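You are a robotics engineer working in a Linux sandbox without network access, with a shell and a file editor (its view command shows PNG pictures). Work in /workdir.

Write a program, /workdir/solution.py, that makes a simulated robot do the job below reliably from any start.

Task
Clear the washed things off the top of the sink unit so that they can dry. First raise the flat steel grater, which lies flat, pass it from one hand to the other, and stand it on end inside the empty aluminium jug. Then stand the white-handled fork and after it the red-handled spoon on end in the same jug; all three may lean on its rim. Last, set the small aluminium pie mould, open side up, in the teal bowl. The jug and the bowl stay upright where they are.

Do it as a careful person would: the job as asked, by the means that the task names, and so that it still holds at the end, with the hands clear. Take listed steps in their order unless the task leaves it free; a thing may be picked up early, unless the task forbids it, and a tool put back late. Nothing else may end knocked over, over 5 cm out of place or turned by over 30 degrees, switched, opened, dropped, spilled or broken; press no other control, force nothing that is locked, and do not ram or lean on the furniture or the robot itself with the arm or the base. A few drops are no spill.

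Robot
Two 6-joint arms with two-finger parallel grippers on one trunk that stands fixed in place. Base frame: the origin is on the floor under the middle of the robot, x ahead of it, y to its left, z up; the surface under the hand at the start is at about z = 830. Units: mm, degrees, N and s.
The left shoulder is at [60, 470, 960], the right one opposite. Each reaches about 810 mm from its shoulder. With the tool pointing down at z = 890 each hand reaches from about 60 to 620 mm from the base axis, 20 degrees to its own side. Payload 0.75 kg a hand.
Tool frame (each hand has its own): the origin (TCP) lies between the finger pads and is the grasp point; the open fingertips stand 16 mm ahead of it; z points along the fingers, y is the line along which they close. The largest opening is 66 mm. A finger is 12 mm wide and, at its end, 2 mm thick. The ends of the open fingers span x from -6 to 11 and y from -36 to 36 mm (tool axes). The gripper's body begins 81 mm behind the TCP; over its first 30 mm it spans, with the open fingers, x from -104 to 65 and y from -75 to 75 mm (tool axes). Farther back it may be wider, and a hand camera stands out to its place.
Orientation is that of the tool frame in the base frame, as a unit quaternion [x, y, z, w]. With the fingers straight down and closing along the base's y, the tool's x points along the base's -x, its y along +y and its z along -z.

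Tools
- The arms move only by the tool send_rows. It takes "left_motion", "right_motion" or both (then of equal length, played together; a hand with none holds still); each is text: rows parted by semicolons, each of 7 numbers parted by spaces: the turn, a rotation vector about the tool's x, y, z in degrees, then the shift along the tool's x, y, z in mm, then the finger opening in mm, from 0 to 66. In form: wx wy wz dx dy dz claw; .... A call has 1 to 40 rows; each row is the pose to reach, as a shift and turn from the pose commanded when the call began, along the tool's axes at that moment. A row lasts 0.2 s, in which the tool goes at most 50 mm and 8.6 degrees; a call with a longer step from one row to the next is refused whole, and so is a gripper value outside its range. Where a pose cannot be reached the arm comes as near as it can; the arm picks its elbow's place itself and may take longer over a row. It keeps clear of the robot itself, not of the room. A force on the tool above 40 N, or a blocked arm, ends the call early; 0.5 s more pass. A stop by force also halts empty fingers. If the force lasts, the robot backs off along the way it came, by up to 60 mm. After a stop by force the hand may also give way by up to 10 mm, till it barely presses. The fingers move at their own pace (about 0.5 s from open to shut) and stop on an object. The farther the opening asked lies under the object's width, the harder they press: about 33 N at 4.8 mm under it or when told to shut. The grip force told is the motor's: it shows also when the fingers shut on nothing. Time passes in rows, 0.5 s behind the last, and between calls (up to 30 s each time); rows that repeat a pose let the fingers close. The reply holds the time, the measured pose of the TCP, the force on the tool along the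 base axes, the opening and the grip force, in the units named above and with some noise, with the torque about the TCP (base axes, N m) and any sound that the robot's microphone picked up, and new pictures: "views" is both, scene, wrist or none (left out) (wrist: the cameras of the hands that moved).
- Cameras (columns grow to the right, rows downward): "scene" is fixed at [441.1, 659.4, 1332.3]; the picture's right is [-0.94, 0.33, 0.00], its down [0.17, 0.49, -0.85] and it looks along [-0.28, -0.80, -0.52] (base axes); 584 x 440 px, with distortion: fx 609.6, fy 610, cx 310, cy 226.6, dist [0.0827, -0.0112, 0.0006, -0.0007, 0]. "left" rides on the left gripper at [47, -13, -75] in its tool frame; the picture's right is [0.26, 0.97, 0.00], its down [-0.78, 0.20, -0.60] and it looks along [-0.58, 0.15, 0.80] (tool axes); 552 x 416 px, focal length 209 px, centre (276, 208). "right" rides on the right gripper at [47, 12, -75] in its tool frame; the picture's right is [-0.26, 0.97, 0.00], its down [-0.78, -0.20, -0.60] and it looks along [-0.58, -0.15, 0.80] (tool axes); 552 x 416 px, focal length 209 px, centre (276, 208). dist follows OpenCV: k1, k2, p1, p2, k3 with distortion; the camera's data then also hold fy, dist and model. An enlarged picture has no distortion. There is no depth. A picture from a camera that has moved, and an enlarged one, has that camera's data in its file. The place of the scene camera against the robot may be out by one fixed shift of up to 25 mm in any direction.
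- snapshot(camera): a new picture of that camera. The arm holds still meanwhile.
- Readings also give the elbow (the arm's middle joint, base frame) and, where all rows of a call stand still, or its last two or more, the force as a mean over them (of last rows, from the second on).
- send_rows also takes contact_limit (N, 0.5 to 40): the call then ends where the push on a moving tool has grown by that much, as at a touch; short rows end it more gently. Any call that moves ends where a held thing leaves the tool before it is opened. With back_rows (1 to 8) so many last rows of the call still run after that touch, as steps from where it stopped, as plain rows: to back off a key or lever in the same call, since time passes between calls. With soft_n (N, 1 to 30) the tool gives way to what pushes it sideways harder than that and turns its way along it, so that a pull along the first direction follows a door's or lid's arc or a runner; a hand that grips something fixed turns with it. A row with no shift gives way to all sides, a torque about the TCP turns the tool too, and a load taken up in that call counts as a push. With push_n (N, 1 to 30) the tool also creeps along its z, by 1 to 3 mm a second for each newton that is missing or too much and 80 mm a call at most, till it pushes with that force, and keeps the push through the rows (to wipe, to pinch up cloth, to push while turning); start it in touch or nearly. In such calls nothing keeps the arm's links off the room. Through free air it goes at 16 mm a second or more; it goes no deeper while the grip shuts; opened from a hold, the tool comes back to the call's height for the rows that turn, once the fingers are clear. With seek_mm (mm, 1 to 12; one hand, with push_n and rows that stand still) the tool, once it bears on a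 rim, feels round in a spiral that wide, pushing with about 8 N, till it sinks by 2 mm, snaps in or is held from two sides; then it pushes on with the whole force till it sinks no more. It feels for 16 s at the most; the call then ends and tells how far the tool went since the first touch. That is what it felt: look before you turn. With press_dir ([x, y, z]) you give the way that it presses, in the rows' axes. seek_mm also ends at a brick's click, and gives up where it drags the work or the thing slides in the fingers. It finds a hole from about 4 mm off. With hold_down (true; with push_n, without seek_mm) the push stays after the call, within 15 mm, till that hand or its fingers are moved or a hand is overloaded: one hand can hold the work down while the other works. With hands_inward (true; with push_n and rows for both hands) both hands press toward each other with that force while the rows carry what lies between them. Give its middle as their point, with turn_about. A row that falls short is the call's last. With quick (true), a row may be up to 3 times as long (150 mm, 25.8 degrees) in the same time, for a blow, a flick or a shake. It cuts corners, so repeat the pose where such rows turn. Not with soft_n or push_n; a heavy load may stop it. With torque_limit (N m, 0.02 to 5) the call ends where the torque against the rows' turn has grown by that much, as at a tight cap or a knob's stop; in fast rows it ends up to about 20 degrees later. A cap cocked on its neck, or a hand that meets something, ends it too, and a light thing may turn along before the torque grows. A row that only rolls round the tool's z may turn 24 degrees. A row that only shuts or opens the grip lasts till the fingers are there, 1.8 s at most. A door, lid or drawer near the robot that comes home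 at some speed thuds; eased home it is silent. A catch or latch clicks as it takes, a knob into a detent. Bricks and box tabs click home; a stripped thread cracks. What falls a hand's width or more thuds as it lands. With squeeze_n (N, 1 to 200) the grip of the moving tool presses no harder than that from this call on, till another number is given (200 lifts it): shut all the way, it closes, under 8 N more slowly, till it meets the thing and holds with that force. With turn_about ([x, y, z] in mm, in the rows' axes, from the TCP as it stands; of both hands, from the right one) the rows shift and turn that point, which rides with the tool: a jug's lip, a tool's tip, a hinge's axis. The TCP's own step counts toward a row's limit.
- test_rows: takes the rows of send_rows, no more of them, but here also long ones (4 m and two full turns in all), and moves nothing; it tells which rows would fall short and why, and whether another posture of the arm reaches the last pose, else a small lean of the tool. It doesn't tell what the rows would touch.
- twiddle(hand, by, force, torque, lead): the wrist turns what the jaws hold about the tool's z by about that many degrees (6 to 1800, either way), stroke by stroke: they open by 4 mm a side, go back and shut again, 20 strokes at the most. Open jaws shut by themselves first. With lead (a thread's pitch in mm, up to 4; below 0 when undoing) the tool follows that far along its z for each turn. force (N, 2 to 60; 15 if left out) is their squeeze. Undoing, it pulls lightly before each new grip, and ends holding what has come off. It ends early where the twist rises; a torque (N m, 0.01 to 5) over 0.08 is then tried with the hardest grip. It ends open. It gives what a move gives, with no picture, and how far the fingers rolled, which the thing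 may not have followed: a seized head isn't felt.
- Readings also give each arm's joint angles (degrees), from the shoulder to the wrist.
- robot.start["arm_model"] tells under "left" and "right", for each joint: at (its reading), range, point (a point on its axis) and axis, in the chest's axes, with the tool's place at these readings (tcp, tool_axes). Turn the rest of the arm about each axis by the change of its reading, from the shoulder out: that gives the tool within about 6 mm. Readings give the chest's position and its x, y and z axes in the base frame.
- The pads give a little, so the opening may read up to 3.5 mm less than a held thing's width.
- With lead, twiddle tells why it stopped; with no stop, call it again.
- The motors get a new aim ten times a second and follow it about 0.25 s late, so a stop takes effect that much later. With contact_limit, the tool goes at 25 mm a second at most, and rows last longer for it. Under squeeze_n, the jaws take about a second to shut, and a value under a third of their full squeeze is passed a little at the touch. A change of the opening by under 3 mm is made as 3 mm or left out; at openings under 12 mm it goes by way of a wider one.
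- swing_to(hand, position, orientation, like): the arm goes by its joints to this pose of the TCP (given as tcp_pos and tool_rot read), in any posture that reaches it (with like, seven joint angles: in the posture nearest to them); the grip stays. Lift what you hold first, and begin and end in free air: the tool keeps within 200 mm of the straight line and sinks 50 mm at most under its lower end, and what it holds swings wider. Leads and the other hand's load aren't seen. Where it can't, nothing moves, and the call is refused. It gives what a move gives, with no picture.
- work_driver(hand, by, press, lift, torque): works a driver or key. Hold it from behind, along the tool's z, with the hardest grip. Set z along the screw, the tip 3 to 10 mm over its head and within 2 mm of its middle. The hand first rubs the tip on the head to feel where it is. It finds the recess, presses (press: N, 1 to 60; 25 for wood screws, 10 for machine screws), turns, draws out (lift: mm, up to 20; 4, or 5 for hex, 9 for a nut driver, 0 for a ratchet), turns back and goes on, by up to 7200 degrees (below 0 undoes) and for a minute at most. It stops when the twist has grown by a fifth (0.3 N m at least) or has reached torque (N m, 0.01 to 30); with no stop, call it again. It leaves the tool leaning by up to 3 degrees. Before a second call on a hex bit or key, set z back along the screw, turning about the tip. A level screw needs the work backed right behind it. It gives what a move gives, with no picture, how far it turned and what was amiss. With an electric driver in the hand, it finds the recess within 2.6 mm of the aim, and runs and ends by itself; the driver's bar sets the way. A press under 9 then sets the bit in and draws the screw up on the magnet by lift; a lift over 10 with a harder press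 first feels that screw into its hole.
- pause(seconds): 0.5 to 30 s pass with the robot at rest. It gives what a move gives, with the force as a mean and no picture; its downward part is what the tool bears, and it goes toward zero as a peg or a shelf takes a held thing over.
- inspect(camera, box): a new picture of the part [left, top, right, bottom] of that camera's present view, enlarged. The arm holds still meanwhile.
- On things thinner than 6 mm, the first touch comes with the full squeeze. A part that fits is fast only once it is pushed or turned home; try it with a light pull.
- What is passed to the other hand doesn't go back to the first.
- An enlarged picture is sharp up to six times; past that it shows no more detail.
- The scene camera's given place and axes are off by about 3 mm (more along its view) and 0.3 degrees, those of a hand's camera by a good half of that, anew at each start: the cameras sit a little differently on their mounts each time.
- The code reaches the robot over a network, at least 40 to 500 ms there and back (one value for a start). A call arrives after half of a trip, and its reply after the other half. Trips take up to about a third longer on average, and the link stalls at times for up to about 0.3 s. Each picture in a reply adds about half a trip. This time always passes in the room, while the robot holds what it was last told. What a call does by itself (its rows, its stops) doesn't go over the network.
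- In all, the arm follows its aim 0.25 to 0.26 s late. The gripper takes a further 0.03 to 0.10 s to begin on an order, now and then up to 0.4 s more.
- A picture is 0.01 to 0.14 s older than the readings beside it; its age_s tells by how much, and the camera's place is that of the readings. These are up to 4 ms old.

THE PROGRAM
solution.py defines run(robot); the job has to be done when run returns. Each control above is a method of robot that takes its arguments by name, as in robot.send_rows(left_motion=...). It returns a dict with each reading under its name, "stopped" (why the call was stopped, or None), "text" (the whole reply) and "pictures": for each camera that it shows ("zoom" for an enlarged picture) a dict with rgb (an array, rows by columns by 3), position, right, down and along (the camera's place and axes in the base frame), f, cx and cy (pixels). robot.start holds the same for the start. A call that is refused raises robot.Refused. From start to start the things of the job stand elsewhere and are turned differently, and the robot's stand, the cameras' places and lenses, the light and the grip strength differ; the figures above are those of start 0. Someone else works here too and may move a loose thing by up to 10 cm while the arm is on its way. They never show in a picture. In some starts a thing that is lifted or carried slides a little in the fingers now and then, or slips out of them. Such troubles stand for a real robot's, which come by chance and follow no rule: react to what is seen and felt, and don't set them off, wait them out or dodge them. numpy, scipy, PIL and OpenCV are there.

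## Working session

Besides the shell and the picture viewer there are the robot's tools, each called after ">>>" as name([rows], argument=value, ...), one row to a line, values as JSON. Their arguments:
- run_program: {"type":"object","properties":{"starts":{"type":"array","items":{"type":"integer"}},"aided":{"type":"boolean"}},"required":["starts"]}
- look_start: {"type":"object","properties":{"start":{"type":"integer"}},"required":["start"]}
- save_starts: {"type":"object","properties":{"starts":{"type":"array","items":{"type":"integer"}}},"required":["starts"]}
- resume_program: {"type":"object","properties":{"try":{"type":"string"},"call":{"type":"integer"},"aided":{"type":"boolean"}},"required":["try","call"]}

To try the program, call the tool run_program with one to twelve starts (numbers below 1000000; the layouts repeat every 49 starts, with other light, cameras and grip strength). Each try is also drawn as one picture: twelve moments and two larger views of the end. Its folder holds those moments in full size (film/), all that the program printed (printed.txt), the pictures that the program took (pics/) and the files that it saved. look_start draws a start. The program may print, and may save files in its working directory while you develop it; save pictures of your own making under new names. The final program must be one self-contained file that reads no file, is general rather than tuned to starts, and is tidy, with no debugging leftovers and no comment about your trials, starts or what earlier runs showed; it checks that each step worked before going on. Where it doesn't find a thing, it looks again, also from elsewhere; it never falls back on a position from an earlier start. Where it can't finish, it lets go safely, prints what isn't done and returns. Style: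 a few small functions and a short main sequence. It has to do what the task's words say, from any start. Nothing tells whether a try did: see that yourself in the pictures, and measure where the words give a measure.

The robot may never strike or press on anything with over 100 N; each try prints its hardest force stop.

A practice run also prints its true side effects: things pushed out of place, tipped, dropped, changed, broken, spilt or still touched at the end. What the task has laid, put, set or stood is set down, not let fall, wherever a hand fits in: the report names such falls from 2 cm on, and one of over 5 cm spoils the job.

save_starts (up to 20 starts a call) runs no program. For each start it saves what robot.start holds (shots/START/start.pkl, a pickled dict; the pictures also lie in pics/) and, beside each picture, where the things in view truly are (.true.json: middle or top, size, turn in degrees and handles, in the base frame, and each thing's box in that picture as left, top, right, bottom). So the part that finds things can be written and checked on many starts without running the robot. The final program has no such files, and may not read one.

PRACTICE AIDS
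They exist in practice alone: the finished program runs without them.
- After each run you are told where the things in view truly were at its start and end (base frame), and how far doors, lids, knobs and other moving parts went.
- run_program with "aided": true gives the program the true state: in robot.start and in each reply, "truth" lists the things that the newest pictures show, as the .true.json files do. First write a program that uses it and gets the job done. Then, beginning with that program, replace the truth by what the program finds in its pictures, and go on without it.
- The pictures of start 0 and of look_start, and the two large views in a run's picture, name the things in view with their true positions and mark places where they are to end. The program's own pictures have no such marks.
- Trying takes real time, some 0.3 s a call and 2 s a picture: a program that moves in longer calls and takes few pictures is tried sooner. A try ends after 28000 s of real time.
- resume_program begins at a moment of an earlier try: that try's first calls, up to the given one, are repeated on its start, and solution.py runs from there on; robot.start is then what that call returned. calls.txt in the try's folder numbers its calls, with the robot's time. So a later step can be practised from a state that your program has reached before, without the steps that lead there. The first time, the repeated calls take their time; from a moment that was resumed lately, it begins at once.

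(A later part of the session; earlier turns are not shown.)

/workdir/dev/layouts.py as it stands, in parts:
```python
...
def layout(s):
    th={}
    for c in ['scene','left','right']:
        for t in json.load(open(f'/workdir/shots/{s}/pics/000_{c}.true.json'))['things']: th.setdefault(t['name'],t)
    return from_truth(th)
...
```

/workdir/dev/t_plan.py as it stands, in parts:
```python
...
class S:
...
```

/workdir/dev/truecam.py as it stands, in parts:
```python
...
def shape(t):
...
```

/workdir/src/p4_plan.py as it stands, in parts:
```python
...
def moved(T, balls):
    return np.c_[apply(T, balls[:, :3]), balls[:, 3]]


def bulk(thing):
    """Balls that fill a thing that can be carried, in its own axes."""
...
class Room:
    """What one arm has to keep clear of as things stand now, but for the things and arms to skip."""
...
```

```bash
cd /workdir; cat src/p2_see.py
```

```text
# ---------------------------------------------------------------- the things' shapes
# A shape is a list of edge samples: a point and the normals of the two faces that meet there.
# A sample lies on the outline where its first face looks at the camera and the second away.

def box(length, width, height, x=0.0, z=0.0):
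    half, samples = np.array([length, width, height]) / 2, []
    for a, b in itertools.permutations(np.r_[np.eye(3), -np.eye(3)], 2):
        along = np.cross(a, b)
        count = int(6 + abs(along) @ half / 6) if along.any() else 0
        samples += [[(a + b + along * ((2 * i + 1) / count - 1)) * half + [x, 0, z + half[2]], a, b]
                    for i in range(count)]
    return np.array(samples)


def ring(length, width, z, x=0.0, outward=1, taper=9.0):
    c, s = np.cos(np.arange(36) * np.pi / 18), np.sin(np.arange(36) * np.pi / 18)
    points = np.c_[x + c * length / 2, s * width / 2, z + 0 * c]
    normals = np.c_[c * width, s * length, 0 * c] / np.hypot(c * width, s * length)[:, None]
    return np.stack([points, np.tile(Z, (36, 1)), outward * normals - taper * Z], 1)


def corner(side):
    """The near left corner of a flat square."""
    return np.array([[side / 2 * out + t * np.cross(Z, out), Z, out - 9 * Z]
                     for out in (-X, Y) for t in np.linspace(-side / 2, side / 2, 18)])


CUES = {'bright': lambda r, g, b: np.log(r + g + b + 0.2),
        'dark': lambda r, g, b: -2 * np.log(r + g + b + 0.6),
        'white': lambda r, g, b: np.minimum(r, b),
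        'red': lambda r, g, b: 1.5 * np.maximum(r - np.maximum(g, b), 0),
        'teal': lambda r, g, b: 2 * np.maximum(np.minimum(g, b) - r, 0)}


@dataclass(eq=False)
class Thing:
    name: str
    cue: str                    # in which the body stands out
    body: np.ndarray
    tail: np.ndarray = None     # a head, loop or handle on the x side, which tells how the thing is turned
    ends: tuple = None          # of a long thing, along its x
    width: float = 0            # at which it is gripped
    pose: np.ndarray = None     # its origin is under the middle of its body


def make_things():
    return [Thing('board', 'white', corner(140)),
            Thing('jug', 'bright', np.r_[ring(97, 97, 114), ring(86, 86, 114, outward=-1)],
                  np.r_[box(28, 10, 10, x=68, z=92), box(10, 10, 60, x=78, z=40)]),
            Thing('bowl', 'teal', ring(127, 127, 51, taper=0.6)),
            Thing('grater', 'bright', box(140, 48, 10), box(21, 24, 2, x=83, z=4), (-72, 93), 48),
            Thing('fork', 'white', box(153, 12, 7), box(35, 25, 2, x=91, z=2), (-76, 109), 12),
            Thing('spoon', 'red', box(129, 12, 7), ring(52, 38, 6, x=90), (-64, 116), 12),
            Thing('mould', 'dark', ring(60, 60, 23, taper=0.8), width=58)]


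# ---------------------------------------------------------------- seeing

FINGERS = [[(0, 135), (215, 132), (215, 175), (100, 365), (70, 416), (0, 416)],     # in the left picture
           [(330, 170), (352, 165), (470, 215), (552, 230), (552, 416), (375, 416)]]
AREA = np.array([[215, -600], [570, 300]])      # the part of the top on which things may lie
ERRORS = np.array([1, 1, 1, 2.5, 2.5, 2.5, 0.2, 0.2, 0.2, 1.5, 1.5, 2.5])       # usual sizes of an arm's errors
ROUGH, LEVEL = np.array([2, 2, 10, 10, 10, 8]), np.array([0.3, 0.3, 10, 10, 10, 1])     # freedoms of a fit


class View:
    """A picture from an arm's camera."""

    def __init__(self, arm, picture):
        self.arm, self.readings, self.rgb = arm, arm.readings, picture['rgb']
        self.focal, self.centre = picture['f'], np.array([picture['cx'], picture['cy']])
        told = shift(*picture['position'])
        told[:3, :3] = np.c_[picture['right'], picture['down'], picture['along']]
        self.mount = inv(tool_pose(arm.name, self.readings)) @ told
        free = cv2.fillPoly(np.ones(self.rgb.shape[:2], 'f4'), np.int32(FINGERS), 0)[:, ::SIDE[arm.name]]
        self.free = cv2.erode(free, np.ones((5, 5)))
        self.cues = {}

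    def camera(self, errors=None):
        errors = self.arm.errors if errors is None else errors
        return tool_pose(self.arm.name, self.readings + errors[:6]) @ self.mount @ pose_of(errors[6:])

    def cue(self, name):
        if name not in self.cues:
            colours = cv2.GaussianBlur(self.rgb.astype('f4') / 255, (0, 0), 0.7)
            self.cues[name] = CUES[name](*np.moveaxis(colours, 2, 0))
        return self.cues[name]

    def pixels(self, points):
        """Where points given in the camera's axes show in the picture."""
        return self.centre + self.focal * points[..., :2] / np.maximum(points[..., 2:], 1)


def sample(image, pixels):
    return ndimage.map_coordinates(image, [pixels[..., 1], pixels[..., 0]], order=1)


def outline(shape, eye):
    """The points and tangents of the samples that make the outline as seen from eye."""
    facing = np.einsum('ikj,ij->ik', shape[:, 1:], eye - shape[:, 0]) > 0
    shape = shape[facing[:, 0] & ~facing[:, 1]]
    tangents = np.cross(shape[:, 1], shape[:, 2])
    return shape[:, 0], tangents / norm(tangents, axis=1)[:, None]


class Sighting:
    """The edges that a view shows within reach mm of a thing's outline at a pose, as rays from the camera."""

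    def __init__(self, view, thing, pose, reach, tail=False):
        self.view, self.thing, self.pose = view, thing, pose
        relative = inv(view.camera()) @ pose
        self.points, self.tangents = outline(thing.tail if tail else thing.body, inv(relative)[:3, 3])
        seen = apply(relative, self.points)
        at = view.pixels(seen)
        along = view.pixels(apply(relative, self.points + self.tangents)) - at
        across = (along[:, ::-1] * [-1, 1] / (norm(along, axis=1)[:, None] + 1e-9))[:, None]
        step = np.maximum(reach * view.focal / np.maximum(seen[:, 2], 20), 1.5)[:, None, None] / 8
        lines = at[:, None] + step * np.arange(-8, 9)[:, None] * across
        cue, half = view.cue('bright' if tail else thing.cue), np.maximum(1, step) * across
        drop = (sample(cue, lines - half) - sample(cue, lines + half)) * np.cos(np.arange(-8, 9) / 9)
        drop = abs(drop) if tail else drop
        best = 1 + np.argmax(drop[:, 1:-1], 1)
        before, self.contrast, after = (drop[np.arange(len(drop)), best + k] for k in (-1, 0, 1))
        nudge = np.clip((after - before) / (2 * (2 * self.contrast - before - after) + 1e-9), -1, 1)
        found = at + ((best - 8 + nudge)[:, None, None] * step * across)[:, 0]
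        self.rays = np.c_[(found - view.centre) / view.focal, np.ones(len(found))]
        self.shown = sample(view.free, lines).min(1) > 0.9
        self.good = self.shown & (self.contrast > 0.07) & (abs(nudge) < 1)

    def misses(self, relative):
        """By how much, in units of their noise, the good rays miss the edges at this pose to the camera."""
        normals = np.cross(self.tangents[self.good] @ relative[:3, :3].T, self.rays[self.good])
        distances = np.sum(apply(relative, self.points[self.good]) * normals, 1) / norm(normals, axis=1)
        return distances / (0.4 + norm(relative[:3, 3]) / 500)

    def fit(self, freedom):
        """Moves the pose onto the edges, each part of its twist by about its freedom, and rates the result."""
        relative = inv(self.view.camera()) @ self.pose
        best = least_squares(lambda v: np.r_[self.misses(relative @ pose_of(v * freedom)), v], np.zeros(6),
                             loss='cauchy', xtol=1e-3, ftol=1e-3, max_nfev=20)
        self.pose = self.pose @ pose_of(best.x * freedom)
        self.good[self.good] = abs(best.fun[:-6]) < 2
        weights = np.maximum(self.tangents @ np.c_[X, -X, Y, -Y], 0) ** 2
        sides = (self.good @ weights + 1e-3) / (weights.sum(0) + 1e-3)
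        self.quality = self.good.sum() / max(self.shown.sum(), len(self.good) / 2, 1)
        self.whole, self.pinned = sides.min(), min(sides[:2].max(), sides[2:].max())
        return self


def sight(view, thing, pose, freedom=LEVEL):
    for reach in (7, 4.5, 4):
        sighting = Sighting(view, thing, pose, reach).fit(freedom)
        pose = sighting.pose
    return sighting


def search(view, thing, area=AREA, scales=(1,)):
    """The pose on the top at which the body's outline suits the picture best, found in a view from above."""
    points, tangents = outline(thing.body, 1e4 * Z)
    height, eye, cell = points[:, 2].max() - 3, view.camera()[:3, 3], 2.5
    xs, ys = (low - 75 + cell * np.arange(fft.next_fast_len(int((high - low) / cell) + 60)) for low, high in area.T)
    grid = np.stack(np.broadcast_arrays(xs, ys[:, None], TOP + height), -1)
    pixels = view.pixels(apply(inv(view.camera()), grid))
    dy, dx = np.gradient(cv2.GaussianBlur(sample(view.cue(thing.cue), pixels), (0, 0), 0.8))
    free = cv2.erode(sample(view.free, pixels), np.ones((3, 3)))
    slopes = fft.fft2(free * (dx + 1j * dy) / np.sqrt(dx * dx + dy * dy + 0.02))
    found = []
    for angle, scale in itertools.product(range(0, 180, 4), [1]) if thing.ends else itertools.product([0], scales):
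        spin, template = np.exp(1j * np.radians(angle)), np.zeros_like(slopes)
        cells = np.round(points @ [1, 1j, 0] * spin * scale / cell)
        np.add.at(template, (np.int32(cells.imag), np.int32(cells.real)), tangents @ [1j, -1, 0] * spin)
        scores = fft.ifft2(slopes * fft.fft2(template).conj()).real[30:-30, 30:-30]
        place = eye + (grid[30:-30, 30:-30].reshape(-1, 3)[scores.argmax()] - eye) / scale
        found.append((scores.max(), shift(*place - height * Z) @ turn(2, angle)))
    return max(found, key=lambda guess: guess[0])[1]


def level(pose):
    """The nearest pose that lies flat on the top."""
    return shift(*pose[:2, 3], TOP) @ turn(2, np.degrees(np.arctan2(pose[1, 0], pose[0, 0])))


def orient(thing, views):
    """Turns the thing's pose so that its tail lies where the views show edges."""
    def evidence(pose):
        tails = [Sighting(view, thing, pose, 2.5, tail=True) for view in views]
        contrasts = np.concatenate([tail.contrast[tail.shown] for tail in tails])
        return np.mean(np.r_[np.minimum(contrasts, 0.3), [0.15] * 8])

    if thing.tail is not None:
        thing.pose = max((thing.pose @ turn(2, a) for a in range(0, 360, 180 if thing.ends else 6)), key=evidence)


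def calibrate(arms, sightings, leniency=3):
    """Finds the arms' errors and the things' places that best explain the sightings; odd ones count little."""
    things, views = list({s.thing: 0 for s in sightings}), list({s.view: 0 for s in sightings})
    flips = [turn(2, 180 * (s.pose[:3, 0] @ s.thing.pose[:3, 0] < 0)) for s in sightings]

    def unpack(v):
        errors = dict(zip(arms, v[:24].reshape(2, 12) * ERRORS))
        return errors, {t: t.pose @ shift(x, y) @ turn(2, a) for t, (x, y, a) in zip(things, v[24:].reshape(-1, 3))}

    def misses(v):
        errors, poses = unpack(v)
        cameras = {view: inv(view.camera(errors[view.arm])) for view in views}
        parts = [s.misses(cameras[s.view] @ poses[s.thing] @ flip) / 3 for s, flip in zip(sightings, flips)]
        sizes = [part @ part / leniency ** 2 + 1e-9 for part in parts]
        return np.concatenate([v[:24], v[24:] / 20] + [p * np.sqrt(np.log1p(k) / k) for p, k in zip(parts, sizes)])

    start = np.r_[np.ravel([arm.errors / ERRORS for arm in arms]), np.zeros(3 * len(things))]
    errors, poses = unpack(least_squares(misses, start, ftol=1e-3, max_nfev=12).x)
    for arm in arms:
        arm.errors = errors[arm]
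    for thing in things:
        thing.pose = poses[thing]


def interpret(arms, things, views):
    """Finds things in the views and calibrates the arms on them."""
    sightings = []
    for thing in things:
        seen = [sight(view, thing, search(view, thing, scales=np.arange(0.88, 1.19, 0.04)), ROUGH) for view in views]
        seen = [s for s in seen if s.quality > 0.65 and s.whole > 0.4]
        agreeing = [[t for t in seen if norm((s.pose - t.pose)[:2, 3]) < 55] for s in seen]
        group = max(agreeing, key=lambda group: sum(s.quality for s in group), default=[])
        if len(group) > 1:
            thing.pose = level(max(group, key=lambda s: s.quality).pose)
            sightings += group
    for leniency in (30, 8, 3):
        calibrate(arms, sightings, leniency)
    found = [thing for thing in things if thing.pose is not None]
    sightings = [sight(view, thing, thing.pose) for thing in found for view in views]
    sightings = [s for s in sightings if s.quality > 0.7]
    calibrate(arms, sightings)
    for thing in found:
        orient(thing, views)
    return sightings
```

```bash
cd /workdir; cat src/p3_arm.py; cat src/p4_plan.py
```

```text
# ---------------------------------------------------------------- one arm

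STICK = np.array([0.13, 0.68, 0.3, 0.1, 0.1, 0.1])      # degrees by which friction holds a joint back
OPEN = 66


class Arm:
    """Moves one arm in true joint angles and makes up for the friction in its joints."""

    def __init__(self, robot, name):
        self.robot, self.name = robot, name
        self.errors = np.zeros(12)      # of the six joint readings and of the camera's mount
        self.lag = np.zeros(6)          # by how much the motors' aim leads the joints
        self.opening = OPEN
        self.held = self.hold = None    # the thing in the hand and its pose in the tool's axes
        self.read(robot.start)

    def read(self, reply):
        self.readings = np.delete(reply[self.name + '_joint angles'], 2)
        self.gap = reply[self.name + '_finger_gap']

    @property
    def q(self):
        return self.readings + self.errors[:6]

    @property
    def pose(self):
        return tool_pose(self.name, self.q)

    def look(self):
        return View(self, self.robot.snapshot(camera=self.name)['pictures'][self.name])

    def grips(self, thing):
        return abs(self.gap + 1.5 - thing.width) < 4 + thing.width / 12

    def follow(self, path, **options):
        """Runs through a list of joint angles; raises Trouble where the move is stopped or the load is lost."""
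        for first in range(0, len(path), 40):
            last, rows = self.q, []
            origin = inv(tool_pose(self.name, self.readings + self.lag))
            for q in path[first:first + 40]:
                self.lag = np.where(abs(q - last) > 0.04, STICK * np.sign(q - last), self.lag)
                twist = twist_of(origin @ tool_pose(self.name, q - self.errors[:6] + self.lag))
                rows.append(' '.join(f'{v:.2f}' for v in (*twist, self.opening)))
                last = q
            reply = self.robot.send_rows(**{self.name + '_motion': ';'.join(rows)}, **options)
            self.read(reply)
            if self.held:
                self.held.pose = self.pose @ self.hold
            if reply['stopped'] or self.held and not self.grips(self.held):
                raise Trouble(f'{self.name} arm: {reply["stopped"] or "its load slipped"}')

    def sweep(self, joints_at, pace):
        """Eases along the way joints_at(0 to 1); pace 1 is the fastest."""
        poses = [tool_pose(self.name, joints_at(t)) for t in np.linspace(0, 1, 25)]
        steps = np.array([twist_of(inv(a) @ b) for a, b in zip(poses, poses[1:])])
        rows = 24 * max(norm(steps[:, :3], axis=1).max() / 5.6, norm(steps[:, 3:], axis=1).max() / 30)
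        t = np.linspace(0, 1, int(1.25 * rows / pace) + 4)
        way = np.cumsum(np.minimum(1, 5 * np.minimum(t, 1 - t)))[1:]
        self.follow([joints_at(t) for t in way / way[-1]])

    def swing(self, goal):
        """Turns all joints evenly to the goal angles."""
        start = self.q
        self.sweep(lambda t: start + t * (goal - start), 0.8 if self.held else 1)

    def slide(self, goal, pace=0.4):
        """Moves the tool in a straight line to the goal pose."""
        start = self.pose
        twist = twist_of(inv(start) @ goal)
        way = [joints_for(self.name, start @ pose_of(t * twist)) for t in np.linspace(0, 1, 21)]
        if min(map(joint_margin, way)) < -8 or abs(np.diff(way, axis=0)).max() > 12:
            raise Trouble(f'the {self.name} arm cannot move straight there')
        self.sweep(lambda t: joints_for(self.name, start @ pose_of(t * twist)), pace)

    def settle(self, goal, within=1.5):
        """Corrects what the soft joints have left between the tool and the goal pose."""
        for share in (0.9, 0.6):
            if norm(self.pose[:3, 3] - goal[:3, 3]) > within:
                self.follow([self.q + share * t * (joints_for(self.name, goal) - self.q) for t in (0.5, 1, 1)])

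    def grip(self, opening, squeeze=200):
        """Sets the fingers and waits till they have got there."""
        self.opening = opening
        self.follow([self.q] * 5, squeeze_n=squeeze)


# ---------------------------------------------------------------- keeping clear
# Balls are rows of x, y, z and radius. Blocks are upright boxes with round corners:
# rows of their middle's x and y, half length, half width, corner radius, bottom and top.

FINGER = np.array([[-3, 1, 13, 3], [8, 1, 13, 3], [-7, 4, -3, 6], [11, 4, -3, 6], [-12, 8, -21, 9],
                   [15, 8, -21, 9], [-16, 12, -41, 13], [17, 12, -41, 13], [0, 12, -64, 20]])
GRIPPER = np.array([[x, y, -88, 13] for x in (-13, 13) for y in range(-63, 64, 21)]
                   + [[-82, 0, -105, 28], [-45, 0, -110, 22], [50, -8, -84, 20], [50, 8, -84, 20],
                      [0, 0, -120, 30], [0, 0, -155, 36], [0, 0, -195, 40]])
TABLE = [0, 0, 2000, 2000, 0, 0, TOP]
UNKNOWN = [[600, 0, 400, 900, 0, 0, 950], [700, -350, 225, 450, 0, 0, 1300]]    # before the top has been seen
FIXTURES = np.array([[298, 276, 0, 0, 80, 0, 1075],         # from the white board: the kettle,
                     [255, 158, 0, 0, 30, 0, 1045],         # its handle
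                     [195, 256, 10, 0, 16, 0, 880],         # and its switch,
                     [112, -1, 0, 0, 44, 0, 861],           # the tub,
                     [232, -74, 0, 112, 42, 0, 981],        # the jars,
                     [289, -91, 92, 220, 20, 1080, 1260],   # the shelf
                     [302, -391, 145, 130, 20, 0, 1600],    # and the walls
                     [202, -509, 300, 180, 20, 0, 1600],
                     [592, 259, 180, 900, 20, 0, 1600]])
ROUND = {'jug': [[0, 49, 945], [68, 17, 935]], 'bowl': [[0, 64, 881]], 'mould': [[0, 31, 853]]}     # x, radius, top


def moved(T, balls):
    return np.c_[apply(T, balls[:, :3]), balls[:, 3]]


def bulk(thing):
    """Balls that fill a thing that can be carried, in its own axes."""
    if not thing.ends:
        return np.array([[x, y, 14, 18] for x in (-11, 11) for y in (-11, 11)])
    xs, wide = np.linspace(thing.ends[0] + 7, thing.ends[1] - 7, 14), thing.width / 2 - 6
    tail = thing.tail[:, 0]
    return np.array([[x, side * (wide if x < tail[:, 0].min() else tail[:, 1].max() - 6), 4, 7]
                     for x in xs for side in (-1, 1)])


def arm_balls(hand, q, opening):
    """The fingers, the gripper and the arm at these joint angles."""
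    finger, wrist = FINGER + [0, opening / 2, 0, 0], forearm_pose(hand, q)
    elbow, shoulder = apply(wrist, -FOREARM * X), np.array([60, 470 * SIDE[hand], 960])
    links = np.r_[np.linspace(wrist[:3, 3], elbow, 7)[1:], np.linspace(elbow, shoulder, 5)[1:]]
    return np.r_[moved(tool_pose(hand, q), np.r_[finger, finger * [1, -1, 1, 1], GRIPPER]), np.c_[links, [38] * 10]]


class Room:
    """What one arm has to keep clear of as things stand now, but for the things and arms to skip."""

    def __init__(self, scene, arm, skip=()):
        self.arm, other, board = arm, scene.other(arm), scene.board.pose
        blocks = [TABLE] + list(UNKNOWN if board is None else FIXTURES + np.r_[board[:2, 3], [0] * 5])
        balls = [np.zeros((1, 4))] + [arm_balls(other.name, other.q, other.gap)] * (other not in skip)
        for thing in scene.things:
            if thing.pose is None or thing in skip or thing is arm.held or thing is scene.board:
                continue
            if thing.ends:
                balls.append(moved(thing.pose, bulk(thing)))
            else:
                blocks += [[*apply(thing.pose, x * X)[:2], 0, 0, r, 0, top] for x, r, top in ROUND[thing.name]]
        self.blocks, self.balls = np.array(blocks, float), np.concatenate(balls)

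    def gaps(self, balls):
        """The gaps between each of these balls and each obstacle."""
        b = self.blocks
        flat = norm(np.maximum(abs(balls[:, None, :2] - b[:, :2]) - b[:, 2:4], 0), axis=2) - b[:, 4]
        tall = np.maximum(b[:, 5] - balls[:, 2:3], balls[:, 2:3] - b[:, 6])
        flat[:, 0] = -99
        to_blocks = np.where((flat > 0) & (tall > 0), np.hypot(flat, tall), np.maximum(flat, tall))
        return np.c_[to_blocks, cdist(balls[:, :3], self.balls[:, :3]) - self.balls[:, 3]] - balls[:, 3:]

    def cost(self, poses, opening=OPEN):
        """How awkward these tool poses are for being near obstacles or the joints' limits; inf if out of the question."""
        joints = [joints_for(self.arm.name, pose) for pose in poses]
        if min(map(joint_margin, joints)) < 0 or abs(np.diff(joints, axis=0)).max(initial=0) > 60:
            return np.inf
        total = 0
        for q in joints:
            gaps = self.gaps(arm_balls(self.arm.name, q, opening))
            gaps[:2 * len(FINGER), 0] += 20         # the fingertips may touch the top
            if gaps.min() < 0:
                return np.inf
            strain = np.r_[15 - np.minimum(q - JOINT_LOW, JOINT_HIGH - q), 48 - q[2]] / 8
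            total += np.sum(np.maximum(np.r_[strain, (22 - gaps.min(1)) / 12], 0) ** 2)
        return total

    def route(self, goal):
        """Joint angles through which the arm and its load get to the goal angles."""
        arm, start = self.arm, self.arm.q
        load = moved(arm.hold, bulk(arm.held)) if arm.held else np.zeros((0, 4))

        def gaps(q):
            return self.gaps(np.r_[arm_balls(arm.name, q, arm.gap), moved(tool_pose(arm.name, q), load)])

        def free(a, b):
            return all((gaps(q) > least).all() for q in np.linspace(a, b, int(norm((b - a) * SWAY) / 18) + 3))

        least = np.minimum(np.minimum(gaps(start), gaps(goal)), 28) - 3
        if free(start, goal):
            return [goal]
        random = np.random.default_rng(0)
        stops = (start + random.random((150, 1)) * (goal - start) + random.normal(size=(150, 6)) * [12, 12, 18, 25, 25, 30])
        stops = sorted(np.clip(stops, JOINT_LOW, JOINT_HIGH), key=lambda q: norm((q - start) * SWAY) + norm((q - goal) * SWAY))
        firsts, lasts = [], []
        for stop in stops:
            first, last = free(start, stop), free(stop, goal)
            if first and last:
                return [stop, goal]
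            firsts, lasts = firsts + [stop] * first, lasts + [stop] * last
        for first, last in itertools.product(firsts[:12], lasts[:12]):
            if free(first, last):
                return [first, last, goal]
        raise Trouble(f'the {arm.name} arm finds no free way')


SWAY = np.array([9, 9, 7, 5, 5, 3])     # mm that the hand or its load moves for a degree of each joint


def cheapest(options, what):
    """The best of pairs of a cost and an option."""
    cost, option = min(options, key=lambda pair: pair[0], default=(np.inf, None))
    note('cheapest', what, cost)    #dev
    if cost == np.inf:
        raise Trouble(f'there is no room to {what}')
    return option


# ---------------------------------------------------------------- choosing poses

HOVER = shift(z=-95)            # from a grasp to where the hand looks before it
LIFT = shift(z=50)
RISE = shift(z=138)             # from standing in the jug to hanging over it
SECTOR = {'grater': 0, 'fork': 130, 'spoon': -130}      # the side of the jug toward which each thing leans


def spread(thing):
    """The opening at which the fingers go round a thing."""
    return min(thing.width + 28, OPEN)


def grasp_at(x, tilt, roll, height=None):
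    """A tool pose in a thing's axes that closes along y; without a height the fingertips touch the top."""
    T = turn(1, tilt) @ DOWN @ turn(2, roll)
    return shift(x, 0, -1 - apply(T, [[-6, 0, 16], [11, 0, 16]])[:, 2].min() if height is None else height) @ T


def end_grasps(thing, height=None):
    """Grasps near an end of a long thing, by which it can be lowered to the bottom of the jug."""
    places = {'grater': [57], 'fork': [-52, -36, 64], 'spoon': [-42, -26]}[thing.name]
    return [grasp_at(x, np.sign(x) * tilt, roll, height) for x in places for tilt in (-10, 5, 20, 35) for roll in (0, 180)]


def stands(room, jug, thing, grasp):
    """Pairs of a cost and a pose in which a thing held by this grasp can be stood in the jug."""
    upper = int(grasp[0, 3] > 0)
    upright = turn(1, 90 - 180 * upper) @ shift(-thing.ends[1 - upper], 0, -4)
    for aside, facing in itertools.product(range(-40, 41, 20), (0, 180)):
        pose = (shift(*jug.pose[:2, 3], TOP + 4) @ turn(2, SECTOR[thing.name] + aside) @ shift(22 - thing.width / 5)
                @ turn(1, 6) @ turn(2, facing) @ upright)
        tool = pose @ grasp
        yield (aside / 25) ** 2 + room.cost([RISE @ tool, tool, tool @ shift(z=-60)], thing.width + 14), pose


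def grasp_cost(room, thing, grasp):
    tool = thing.pose @ grasp
    return room.cost([tool @ HOVER, tool, LIFT @ tool], spread(thing))


def plan_end_grasp(scene, arms, thing, height=None, face=np.eye(4)):
    """The arm and the grasp with which a long thing is best taken to the jug."""
    options = []
    for arm in arms:
        here, there = Room(scene, arm, [thing]), Room(scene, arm, [thing, scene.other(arm)])
        for grasp in (face @ grasp for grasp in end_grasps(thing, height)):
            cost = grasp_cost(here, thing, grasp)
            if cost < np.inf:
                options.append((cost + min(cost for cost, _ in stands(there, scene.jug, thing, grasp)), (arm, grasp)))
    return cheapest(options, f'take the {thing.name}')


FAR_FACE = shift(z=10) @ turn(0, 180)       # of the grater


def meetings(scene, giver, grasp):
    """Pairs of a cost and a pose in which the grater, held by this grasp, can be passed on."""
    taker, grater = scene.other(giver), scene.grater
    giving, taking = (Room(scene, arm, [grater, scene.other(arm)]) for arm in (giver, taker))
    for x, y, z, aside in itertools.product((20, 70), (250, 330, 400), (1000, 1050), (-40, -20, 0, 20, 40)):
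        pose = shift(*scene.board.pose[:2, 3] + [x, y], z) @ turn(2, aside - 90 * SIDE[giver.name]) @ turn(1, -90)
        cost = giving.cost([pose @ grasp, pose @ grasp @ HOVER])
        if cost < np.inf:
            takes = [pose @ FAR_FACE @ grasp_at(57, 35, roll, 5) for roll in (0, 180)]
            yield cost + (z - 1000) / 100 + min(taking.cost([take @ HOVER, take]) for take in takes), pose


def plan_middle_grasp(scene, arms, grater):
    """The arm and the grasp with which the grater is best raised and passed on."""
    options = []
    for arm in arms:
        room = Room(scene, arm, [grater])
        grasps = [grasp_at(*how) for how in itertools.product((-35, -15, 0, 12), (-15, 0, 15, 30), (0, 180))]
        costs = [grasp_cost(room, grater, grasp) + (max(grasp[0, 3], 0) / 8) ** 2 for grasp in grasps]
        for i in np.argsort(costs)[:6]:
            if costs[i] < np.inf:
                passing = min((cost for cost, _ in meetings(scene, arm, grasps[i])), default=np.inf)
                options.append((costs[i] + passing, (arm, grasps[i])))
    return cheapest(options, 'raise the grater')


def outlooks(scene, arm, target, tilt, distance, seen_from=()):
    """Pairs of a cost and a tool pose whose camera sees the target from about this tilt, and from a new side."""
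    room, q = Room(scene, arm), arm.q
    for aside, lean, spin, far in itertools.product(range(0, 360, 30), (-15, 0, 15), range(0, 360, 45), (1, 1.25)):
        eye = shift(*target) @ turn(2, aside) @ turn(1, tilt + lean) @ DOWN @ turn(2, spin) @ shift(z=-distance * far)
        pose = eye @ turn(1, 11) @ shift(-47, 0, 75)
        cost = room.cost([pose]) if pose[0, 3] > 150 else np.inf
        if cost < np.inf:
            line = np.c_[np.linspace(eye[:3, 3], target, 8)[:-2], np.linspace(0, 45, 6)]
            cost += np.maximum(-room.gaps(line).min(1), 0).sum() / 10 + (lean / 15) ** 2 + 3 * (far - 1)
            cost += sum(max(200 - norm(eye[:3, 3] - place), 0) / 20 for place in seen_from)
            yield cost + norm((joints_for(arm.name, pose) - q) * SWAY) / 400, (arm, pose)
```

View /workdir/start0/pics/000_scene.png

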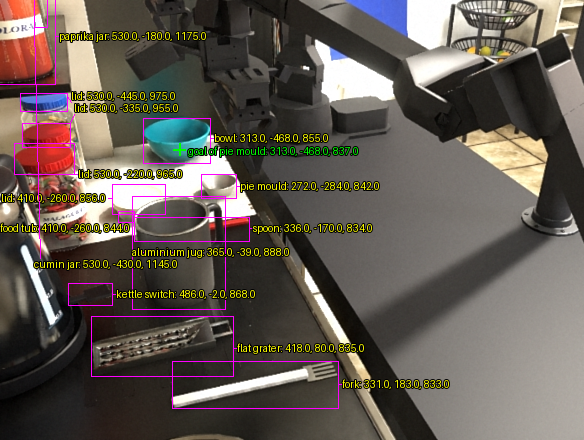

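```bash
cd /workdir; for f in dev/rec.py dev/mock.py dev/lib.py dev/util.py dev/t_plan.py dev/layouts.py dev/e4.py dev/exp.sh dev/truecal.py dev/t_rel.py; do echo "=== $f"; cat $f; done
```

```text
=== dev/rec.py


import pickle as _pickle, signal as _signal, time as _time
class _Rec:
    def __init__(s, robot):
        s._r = robot; s.start = robot.start; s.Refused = robot.Refused; s.f = open('log.pkl', 'wb'); s.n = 0
        _pickle.dump(('start', {}, dict(robot.start)), s.f)
    def __getattr__(s, k):
        def call(**a):
            r = getattr(s._r, k)(**a); s.n += 1; _LOG.n = s.n
            _pickle.dump((k, a, dict(r)), s.f); s.f.flush(); return r
        return call
class _LOG:
    f = None; n = 0
def note(*a):
    if _LOG.f is None: _LOG.f = open('log.txt', 'w', buffering=1)
    print('[%d %.0fs]' % (_LOG.n, _time.process_time()), *[np.round(v, 1).tolist() if isinstance(v, (np.ndarray, np.floating, float)) else v for v in a], file=_LOG.f)
_run = run
def run(robot):
    def _late(*a):
        raise SystemExit('watchdog')
    _signal.signal(_signal.SIGALRM, _late)
    _signal.alarm(WATCHDOG)
    return _run(_Rec(robot))
=== dev/mock.py
import sys,pickle,numpy as np,runpy,os
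sys.path.insert(0,'/workdir/dev')
from kin import *
class Mock:
    class Refused(Exception): pass
    def __init__(s,n=0):
        s.start=pickle.load(open(f'/workdir/shots/{n}/start.pkl','rb')); s.start['truth']=[t for c in ('scene','left','right') for t in __import__('json').load(open(f'/workdir/shots/{n}/pics/000_{c}.true.json'))['things']]; s.r=dict(s.start); s.n=0
        s.C={h:pose(Rot.from_quat(s.r[h+'_tool_rot']).as_matrix(),s.r[h+'_tcp_pos']) for h in SIDE}
    def send_rows(s,**k):
        s.n+=1
        for h in SIDE:
            if not k.get(h+'_motion'): continue
            C=s.C[h]; prev=C; q=np.array(s.r[h+'_joint angles'])[[0,1,3,4,5,6]]
            rows=k[h+'_motion'].split(';'); assert len(rows)<=40
            for row in rows:
                v=np.array(row.split(),float); T=C@pose(Rot.from_rotvec(v[:3],degrees=True).as_matrix(),v[3:6])
                assert np.linalg.norm(T[:3,3]-prev[:3,3])<=50 and np.degrees(Rot.from_matrix(prev[:3,:3].T@T[:3,:3]).magnitude())<=8.6 and 0<=v[6]<=66
                prev=T; qs=ik(h,T,q)
                if not qs: print('MOCK unreachable',h,T[:3,3])
                else:
                    if np.abs(qs[0]-q).max()>30: print('MOCK jump',h,q.round(),qs[0].round())
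                    q=qs[0]
            s.C[h]=T; s.r[h+'_tcp_pos']=T[:3,3].round(1).tolist(); s.r[h+'_tool_rot']=Rot.from_matrix(T[:3,:3]).as_quat().tolist()
            s.r[h+'_joint angles']=np.insert(q,2,0).round(1).tolist(); s.r[h+'_finger_gap']=v[6]
        return dict(s.r)
    def snapshot(s,camera): return {'pictures':s.r['pictures'],'stopped':None}
    def inspect(s,camera,box): return {'pictures':{'zoom':s.r['pictures'][camera]},'stopped':None}
    def pause(s,seconds): return dict(s.r)
if __name__=='__main__':
    os.makedirs('/tmp/mock',exist_ok=True); os.chdir('/tmp/mock'); m=Mock(int(sys.argv[1]) if len(sys.argv)>1 else 0)
    runpy.run_path('/workdir/solution.py')['run'](m); print('mock calls',m.n)
=== dev/lib.py
import sys,os; sys.path.insert(0,'/workdir/dev')
from util import *
np.set_printoptions(linewidth=200,suppress=True,precision=1)
for _p in sorted(glob.glob('/workdir/src/p*.py')): exec(compile(open(_p).read(),_p,'exec'))
def note(*a): pass
class FakeArm:
    def __init__(s,name): s.name=name; s.errors=np.zeros(12); s.opening=66
def views_of(run):
    V,L=survey_views(run); arms={h:FakeArm(h) for h in SIDE}; out=[]
    for h,q,p in V: arms[h].readings=q; out.append(View(arms[h],p))
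    return arms,out,L
OFF={'grater':-11.3,'fork':-16.25,'spoon':-21.25}
def true_pose(L,name):
    x,y,a=L[name]
    if name=='grater': a+=180
    return shift(x,y,TOP)@turn(2,a)@shift(OFF.get(name,0))
def draw(im,view,shape,pose,col,k=1):
    rel=inv(view.camera())@pose; p,_=outline(shape,inv(rel)[:3,3])
    for u in view.pixels(apply(rel,p)): cv2.circle(im,tuple(np.int32(((u+.5)*k-.5)*16).tolist()),12,col,-1,cv2.LINE_AA,4)
=== dev/util.py
import pickle,numpy as np,sys,json,glob
sys.path.insert(0,'/workdir/src')
def load(path):
    out=[]
    with open(path if path.endswith('.pkl') else path+'/log.pkl','rb') as f:
        while True:
            try: out.append(pickle.load(f))
            except EOFError: return out
def scatter(panels,path,n=3,S=380,lim=3.5):
    import cv2
    ims=[]
    for x,y,c in panels:
        im=np.full((S,S,3),255,np.uint8); P=lambda a,b:(int(S/2+a/lim*S/2),int(S/2-b/lim*S/2))
        for k in range(-int(lim),int(lim)+1): cv2.line(im,P(k,-lim),P(k,lim),(220,)*3); cv2.line(im,P(-lim,k),P(lim,k),(220,)*3)
        cv2.line(im,P(-lim,-lim),P(lim,lim),(0,0,0)); col=cv2.applyColorMap(np.uint8(255*(c-c.min())/np.ptp(c))[:,None],cv2.COLORMAP_JET)[:,0]
        for a,b,k in zip(x,y,col): cv2.circle(im,P(a,b),2,k.tolist(),-1)
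        cv2.rectangle(im,(0,0),(S-1,S-1),(0,0,0)); ims.append(im)
    while len(ims)%n: ims.append(ims[0]*0)
    cv2.imwrite(path,np.vstack([np.hstack(ims[i:i+n]) for i in range(0,len(ims),n)]))
def survey_views(run):
    """[(hand, readings, picture)], truth layout"""
    from layouts import from_truth
    L=load(run); q={}; V=[]; th={}
    for m,a,r in L:
        for h in ('left','right'):
            if h+'_joint angles' in r: q[h]=np.delete(r[h+'_joint angles'],2)
        for t in r.get('truth') or []: th.setdefault(t['name'],t)
        if m=='snapshot': V.append((a['camera'],q[a['camera']],r['pictures'][a['camera']]))
    return V,from_truth(th)
=== dev/t_plan.py
import sys; sys.path.insert(0,'/workdir/dev')
from lib import *
import time,types
from layouts import layout
import lib
PARK=np.array([20.,-25,105,0,100,20])
class A(FakeArm):
    def __init__(s,n): super().__init__(n); s.q=PARK.copy(); s.gap=66; s.held=s.hold=None
class S:
    def __init__(s,L):
        s.arms=[A('left'),A('right')]; s.things=make_things(); L['board']=np.array([L['grater'][0]-120,L['grater'][1]-339,0])
        for t in s.things: t.pose=true_pose(L,t.name); setattr(s,t.name,t)
    def other(s,a): return s.arms[a is s.arms[0]]
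last=[0]
def nt(*a):
    if a[0]=='cheapest': last[0]=a[2]
lib.note=nt
def desc(g): return f'x{g[0,3]:.0f} t{np.degrees(np.arcsin(-g[0,2])):.0f} r{int(g[1,1]*g[2,2]>0)}'
def mingap(sc,arm,pose,op,skip):
    g=Room(sc,arm,skip).gaps(arm_balls(arm.name,joints_for(arm.name,pose),op)); g[:18,0]+=30; return g.min()
def one(n,L):
    sc=S(L); out=f'{n}:'; t0=time.time()
    try:
        arm,g=plan_middle_grasp(sc,sc.arms[:1],sc.grater); out+=f' G {desc(g)} c{last[0]:.0f} gap{mingap(sc,arm,sc.grater.pose@g,66,[sc.grater]):.0f}'
        P=cheapest(meetings(sc,arm,g),'meet'); sc.grater.pose=P; arm.q=joints_for('left',P@g); arm.gap=48
        tk,g2=plan_end_grasp(sc,sc.arms[1:],sc.grater,5,FAR_FACE); out+=f' take {desc(inv(FAR_FACE)@g2)} c{last[0]:.0f} gap{mingap(sc,tk,P@g2,66,[sc.grater]):.0f}'; arm.q=PARK
        P=cheapest(stands(Room(sc,tk,[sc.grater]),sc.jug,sc.grater,g2),'stand'); out+=f' gap{mingap(sc,tk,P@g2,62,[sc.grater]):.0f}'; sc.grater.pose=P
    except Trouble as e: out+=f' !!{e}'; sc.grater.pose=None; sc.arms[0].q=PARK
    for th in (sc.fork,sc.spoon):
        try:
            arm,g=plan_end_grasp(sc,sc.arms,th); out+=f' | {th.name[0].upper()} {arm.name[0]} {desc(g)} c{last[0]:.0f} gap{mingap(sc,arm,th.pose@g,40,[th]):.0f}'
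            P=cheapest(stands(Room(sc,arm,[th]),sc.jug,th,g),'stand'); out+=f',{mingap(sc,arm,P@g,26,[th]):.0f}'; th.pose=P
        except Trouble as e: out+=f' !!{e}'; th.pose=None
    print(out,f'{time.time()-t0:.0f}s',flush=True)
if __name__=='__main__':
    for n in range(int(sys.argv[1]),int(sys.argv[2])):
        L=layout(n)
        if 'jug' not in L: L['jug']={5:np.array([336,-106,16.]),9:np.array([378,-88,-131.])}[n]
        if len(L)<6: print(n,'missing',L.keys()); continue
        one(n,L)
=== dev/layouts.py
import json,numpy as np
def layout(s):
    th={}
    for c in ['scene','left','right']:
        for t in json.load(open(f'/workdir/shots/{s}/pics/000_{c}.true.json'))['things']: th.setdefault(t['name'],t)
    return from_truth(th)
def from_truth(th):
    L={}
    for k,n in dict(grater='flat grater',fork='fork',spoon='spoon',mould='pie mould',bowl='bowl',jug='aluminium jug').items():
        if n in th: L[k]=np.array([*th[n]['centre'][:2],th[n]['yaw']],float)
    if 'grater' in L: L['grater'][2]+=90
    if 'jug' in L: a=np.radians(L['jug'][2]); L['jug'][:2]-=18*np.array([np.cos(a),np.sin(a)])
    return L
=== dev/e4.py

PARK = np.array([20., -25, 105, 0, 100, 20])
SURVEY = {'left': [(81, 20, 64, -44, 100, -123), (63, 19, 58, -25, 99, -65), (66, 31, 31, 5, 96, 65), (46, 26, 48, 40, 84, 112), (58, 30, 36, -4, 81, 149)],
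          'right': [(83, -2, 106, -52, 73, -123), (50, 12, 67, -40, 108, -71), (53, 22, 55, 24, 95, 112), (33, -6, 109, 45, 39, 127), (26, -19, 107, 25, 61, 115)]}
def run(robot):
    arms = {h: Arm(robot, h) for h in SIDE}
    for a in arms.values(): a.slide(shift(*np.minimum(a.pose[:2, 3], [300, 450]), 1070) @ DOWN); a.swing(PARK)
    for h, a in arms.items():
        for q in SURVEY[h]:
            q = np.array(q, float); a.swing(q); T = tool_pose(h, q); e = a.pose[:3, 3] - T[:3, 3]; n = _LOG.n
            a.settle(T); note(h, e, _LOG.n - n, a.pose[:3, 3] - T[:3, 3], a.q - q)
            robot.snapshot(camera=h)
        a.swing(PARK)
=== dev/exp.sh
#!/bin/bash
cd /workdir; (cat src/p1_kin.py src/p3_arm.py $1; sed "s/WATCHDOG/${2:-600}/" dev/rec.py) > solution.py
=== dev/truecal.py
"""calibrate with the true thing poses -> runs/X/cal.pkl"""
import sys; sys.path.insert(0,'/workdir/dev')
from lib import *
def truecal(run):
    arms,V,L=views_of(run); things=[t for t in make_things() if t.name not in('mould','board')]; S=[]
    for th in things:
        th.pose=true_pose(L,th.name)
        for v in V:
            c=th.pose[:2,3]; s=sight(v,th,search(v,th,np.array([c-50,c+50]),np.arange(.88,1.19,.04)),ROUGH)
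            if s.quality>.65 and s.whole>.4: S.append(s)
    A=list(arms.values())
    def solve(S,l):
        flips=[turn(2,180*(s.pose[:3,0]@s.thing.pose[:3,0]<0)) for s in S]
        def f(v):
            e=dict(zip(A,v.reshape(2,12)*ERRORS)); cam={w:inv(w.camera(e[w.arm])) for w in V}
            parts=[s.misses(cam[s.view]@s.thing.pose@fl)/3 for s,fl in zip(S,flips)]; k=[p@p/l**2+1e-9 for p in parts]
            return np.concatenate([v]+[p*np.sqrt(np.log1p(a)/a) for p,a in zip(parts,k)])
        x=least_squares(f,np.ravel([a.errors/ERRORS for a in A]),ftol=1e-3,max_nfev=15).x.reshape(2,12)*ERRORS
        for a,e in zip(A,x): a.errors=e
    for l in (30,8,3): solve(S,l)
    S=[]
    for th in things:
        for v in V:
            s=sight(v,th,th.pose)
            if s.quality>.7: S.append(s)
    solve(S,3)
    pickle.dump({h:a.errors for h,a in arms.items()},open(run+'/cal.pkl','wb'))
    print(run,len(S),arms['left'].errors,arms['right'].errors)
if __name__=='__main__':
    for r in sys.argv[1:]: truecal(r)
=== dev/t_rel.py
import sys; sys.path.insert(0,'/workdir/dev')
from lib import *
A=[]
for run in sys.argv[1:]:
    arms,V,L=views_of(run); E=pickle.load(open(run+'/cal2.pkl','rb')); T=pickle.load(open(run+'/cal.pkl','rb')); P=pickle.load(open(run+'/poses2.pkl','rb'))
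    def err(h,pose,name=None):
        q=joints_for(h,pose)
        if q is None: return np.full(3,np.nan)
        t=tool_pose(h,q-E[h][:6]+T[h][:6]); e=(t-pose)[:3,3]
        if name: e[:2]-=(true_pose(L,name)-P[name])[:2,3]
        return e
    at=lambda n,z:shift(*P[n][:2,3],z)
    row=[err('left',at('grater',848)@turn(1,-25)@DOWN@turn(2,180),'grater'),err('left',at('fork',848)@DOWN,'fork'),err('right',at('spoon',848)@DOWN,'spoon'),err('right',at('bowl',860)@DOWN,'bowl'),
     err('left',at('jug',980)@turn(2,-50)@turn(1,-65)@DOWN,'jug'),err('right',at('jug',980)@turn(2,40)@turn(1,-55)@DOWN,'jug'),
     err('left',shift(290,80,1000)@turn(2,-90)@turn(1,-70)@DOWN@turn(2,180))-err('right',shift(290,80,1050)@turn(2,90)@turn(1,-55)@DOWN)]
    A.append(row); print(run[5:],*[np.round(r).astype(int) for r in row])
print(np.sqrt(np.nanmean(np.square(A),0)).T)
```

```bash
cd /workdir; ls runs runs/009_start0 runs/009_start0/* | head -80; cat shots/0/pics/*scene*.true.json | head -150
```

```text
runs/009_start0/cal.pkl
runs/009_start0/cal2.pkl
runs/009_start0/calls.txt
runs/009_start0/film.png
runs/009_start0/log.pkl
runs/009_start0/log.txt
runs/009_start0/poses2.pkl
runs/009_start0/printed.txt
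runs/009_start0/sight.pkl
runs/009_start0/solution.py

runs:
002_start1
004_start0
005_start0
006_start0
006_start2
006_start6
007_start0
007_start2
007_start6
008_start2
009_start0
009_start1
009_start10
009_start11
009_start2
009_start3
009_start4
009_start5
009_start6
009_start7
009_start8
009_start9

runs/009_start0:
cal.pkl
cal2.pkl
calls.txt
film
film.png
log.pkl
log.txt
pics
poses2.pkl
printed.txt
sight.pkl
solution.py

runs/009_start0/film:
00_0s.png
01_6s.png
02_25s.png
03_37s.png
04_46s.png
05_60s.png
06_69s.png
07_82s.png
08_92s.png
09_100s.png
10_113s.png
11_113s.png

runs/009_start0/pics:
000_left.json
000_left.png
000_right.json
000_right.png
000_scene.json
000_scene.png
009_left.json
009_left.png
015_left.json
015_left.png
021_left.json
021_left.png
025_left.json
025_left.png
031_left.json
031_left.png
{"time_s": 0.0, "things": [{"name": "flat grater", "centre": [418.0, 80.0, 835.0], "size": [48.0, 10.0, 164.0], "yaw": -90.0, "tilt": 90, "foot_top_z": [830.0, 840.0], "box": [91, 316, 233, 376]}, {"name": "fork", "centre": [331.0, 183.0, 833.0], "size": [185.0, 24.0, 7.0], "yaw": 177.0, "tilt": 0, "foot_top_z": [830.0, 837.0], "box": [172, 361, 338, 408]}, {"name": "spoon", "centre": [336.0, -170.0, 834.0], "size": [172.0, 36.0, 7.0], "yaw": 0.0, "tilt": 0, "foot_top_z": [830.0, 837.0], "box": [134, 217, 249, 241]}, {"name": "pie mould", "centre": [272.0, -284.0, 842.0], "size": [62.0, 54.0, 23.0], "yaw": 31.0, "tilt": 0, "foot_top_z": [830.0, 853.0], "box": [201, 174, 236, 198]}, {"name": "bowl", "centre": [313.0, -468.0, 855.0], "size": [124.0, 118.0, 51.0], "yaw": 165.0, "tilt": 0, "foot_top_z": [830.0, 881.0], "box": [143, 118, 210, 163]}, {"name": "aluminium jug", "centre": [365.0, -39.0, 888.0], "size": [130.0, 94.0, 115.0], "yaw": -151.0, "tilt": 0,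 "foot_top_z": [830.0, 945.0], "box": [132, 196, 225, 309]}, {"name": "pepper jar", "centre": [530.0, -280.0, 1155.0], "size": [52.0, 52.0, 110.0], "yaw": -100.0, "tilt": 0, "foot_top_z": [1100.0, 1210.0]}, {"name": "palm jar", "centre": [530.0, -350.0, 1150.0], "size": [52.0, 52.0, 100.0], "yaw": -40.0, "tilt": 0, "foot_top_z": [1100.0, 1200.0]}, {"name": "paprika jar", "centre": [530.0, -180.0, 1175.0], "size": [90.0, 90.0, 150.0], "yaw": -160.0, "tilt": 0, "foot_top_z": [1100.0, 1250.0], "box": [-4, -11, 55, 84]}, {"name": "lid", "centre": [530.0, -220.0, 965.0], "size": [77.0, 76.0, 13.0], "yaw": -160.0, "tilt": 0, "foot_top_z": [958.0, 971.0], "box": [14, 143, 74, 174]}, {"name": "lid", "centre": [410.0, -260.0, 856.0], "size": [86.0, 86.0, 10.0], "yaw": -90.0, "tilt": 0, "foot_top_z": [851.0, 861.0], "box": [112, 184, 165, 214]}, {"name": "lid", "centre": [530.0, -335.0, 955.0], "size": [68.0, 68.0, 13.0], "yaw": -100.0, "tilt": 0, "foot_top_z": [948.0, 961.0], "box": [22, 123, 70, 147]}, {"name": "cumin jar", "centre": [530.0, -430.0, 1145.0], "size": [68.0, 68.0, 90.0], "yaw": 20.0, "tilt": 0, "foot_top_z": [1100.0, 1190.0], "box": [34, -10, 47, 27]}, {"name": "kettle switch", "centre": [486.0, -2.0, 868.0], "handles": [[481.0, -3.0, 872.0]], "moves": "turns", "axis": [0.17, -0.99, 0.0], "pivot": [525.0, 4.0, 868.0], "now": 0.0, "shut_open": [0.0, 14.0], "box": [68, 283, 112, 305]}, {"name": "food tub", "centre": [410.0, -260.0, 844.0], "size": [78.0, 78.0, 27.0], "yaw": -90.0, "tilt": 0, "foot_top_z": [830.0, 857.0], "box": [118, 211, 134, 222]}, {"name": "lid", "centre": [530.0, -445.0, 975.0], "size": [72.0, 71.0, 13.0], "yaw": -40.0, "tilt": 0, "foot_top_z": [968.0, 981.0], "box": [20, 93, 67, 111]}]}
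```

```bash
cd /workdir; cat > dev/t_map.py <<'E'
import sys; sys.path.insert(0,'/workdir/dev')
from t_plan import *
def plan_img(sc,title,S=.62):
    im=np.full((int(400*S),int(1000*S),3),255,np.uint8); P=lambda p:(int((350-p[1])*S),int((600-p[0])*S))
    r=Room(sc,sc.arms[0],[sc.arms[1]])
    for b in r.blocks[1:]:
        if b[5]>1000: continue
        col=(200,200,200)
        if b[2]==b[3]==0: cv2.circle(im,P(b[:2]),int(b[4]*S),(120,120,120),1)
        else: cv2.rectangle(im,P(b[:2]-b[2:4]-b[4]),P(b[:2]+b[2:4]+b[4]),col,1)
    for t,c in ((sc.grater,(90,90,90)),(sc.fork,(255,0,0)),(sc.spoon,(0,0,255))):
        for b in moved(t.pose,bulk(t)): cv2.circle(im,P(b),int(b[3]*S),c,1)
    cv2.putText(im,title,(5,20),0,.7,(0,0,0),2); cv2.rectangle(im,(0,0),im.shape[1::-1],(0,0,0),1)
    return im
ims=[]
for n in map(int,sys.argv[1:]):
    L=layout(n)
    if 'jug' not in L: L['jug']={5:np.array([336,-106,16.]),9:np.array([378,-88,-131.])}[n]
    ims.append(plan_img(S(L),str(n)))
cv2.imwrite('/workdir/v/map.png',np.vstack([np.hstack(ims[i:i+3]) for i in range(0,len(ims),3)]))
E
OMP_NUM_THREADS=1 timeout 100 python3 dev/t_map.py 6 13 20 30 18 0 5 32 35 1 4 8 9 12 19
```

```text
(no output)
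```

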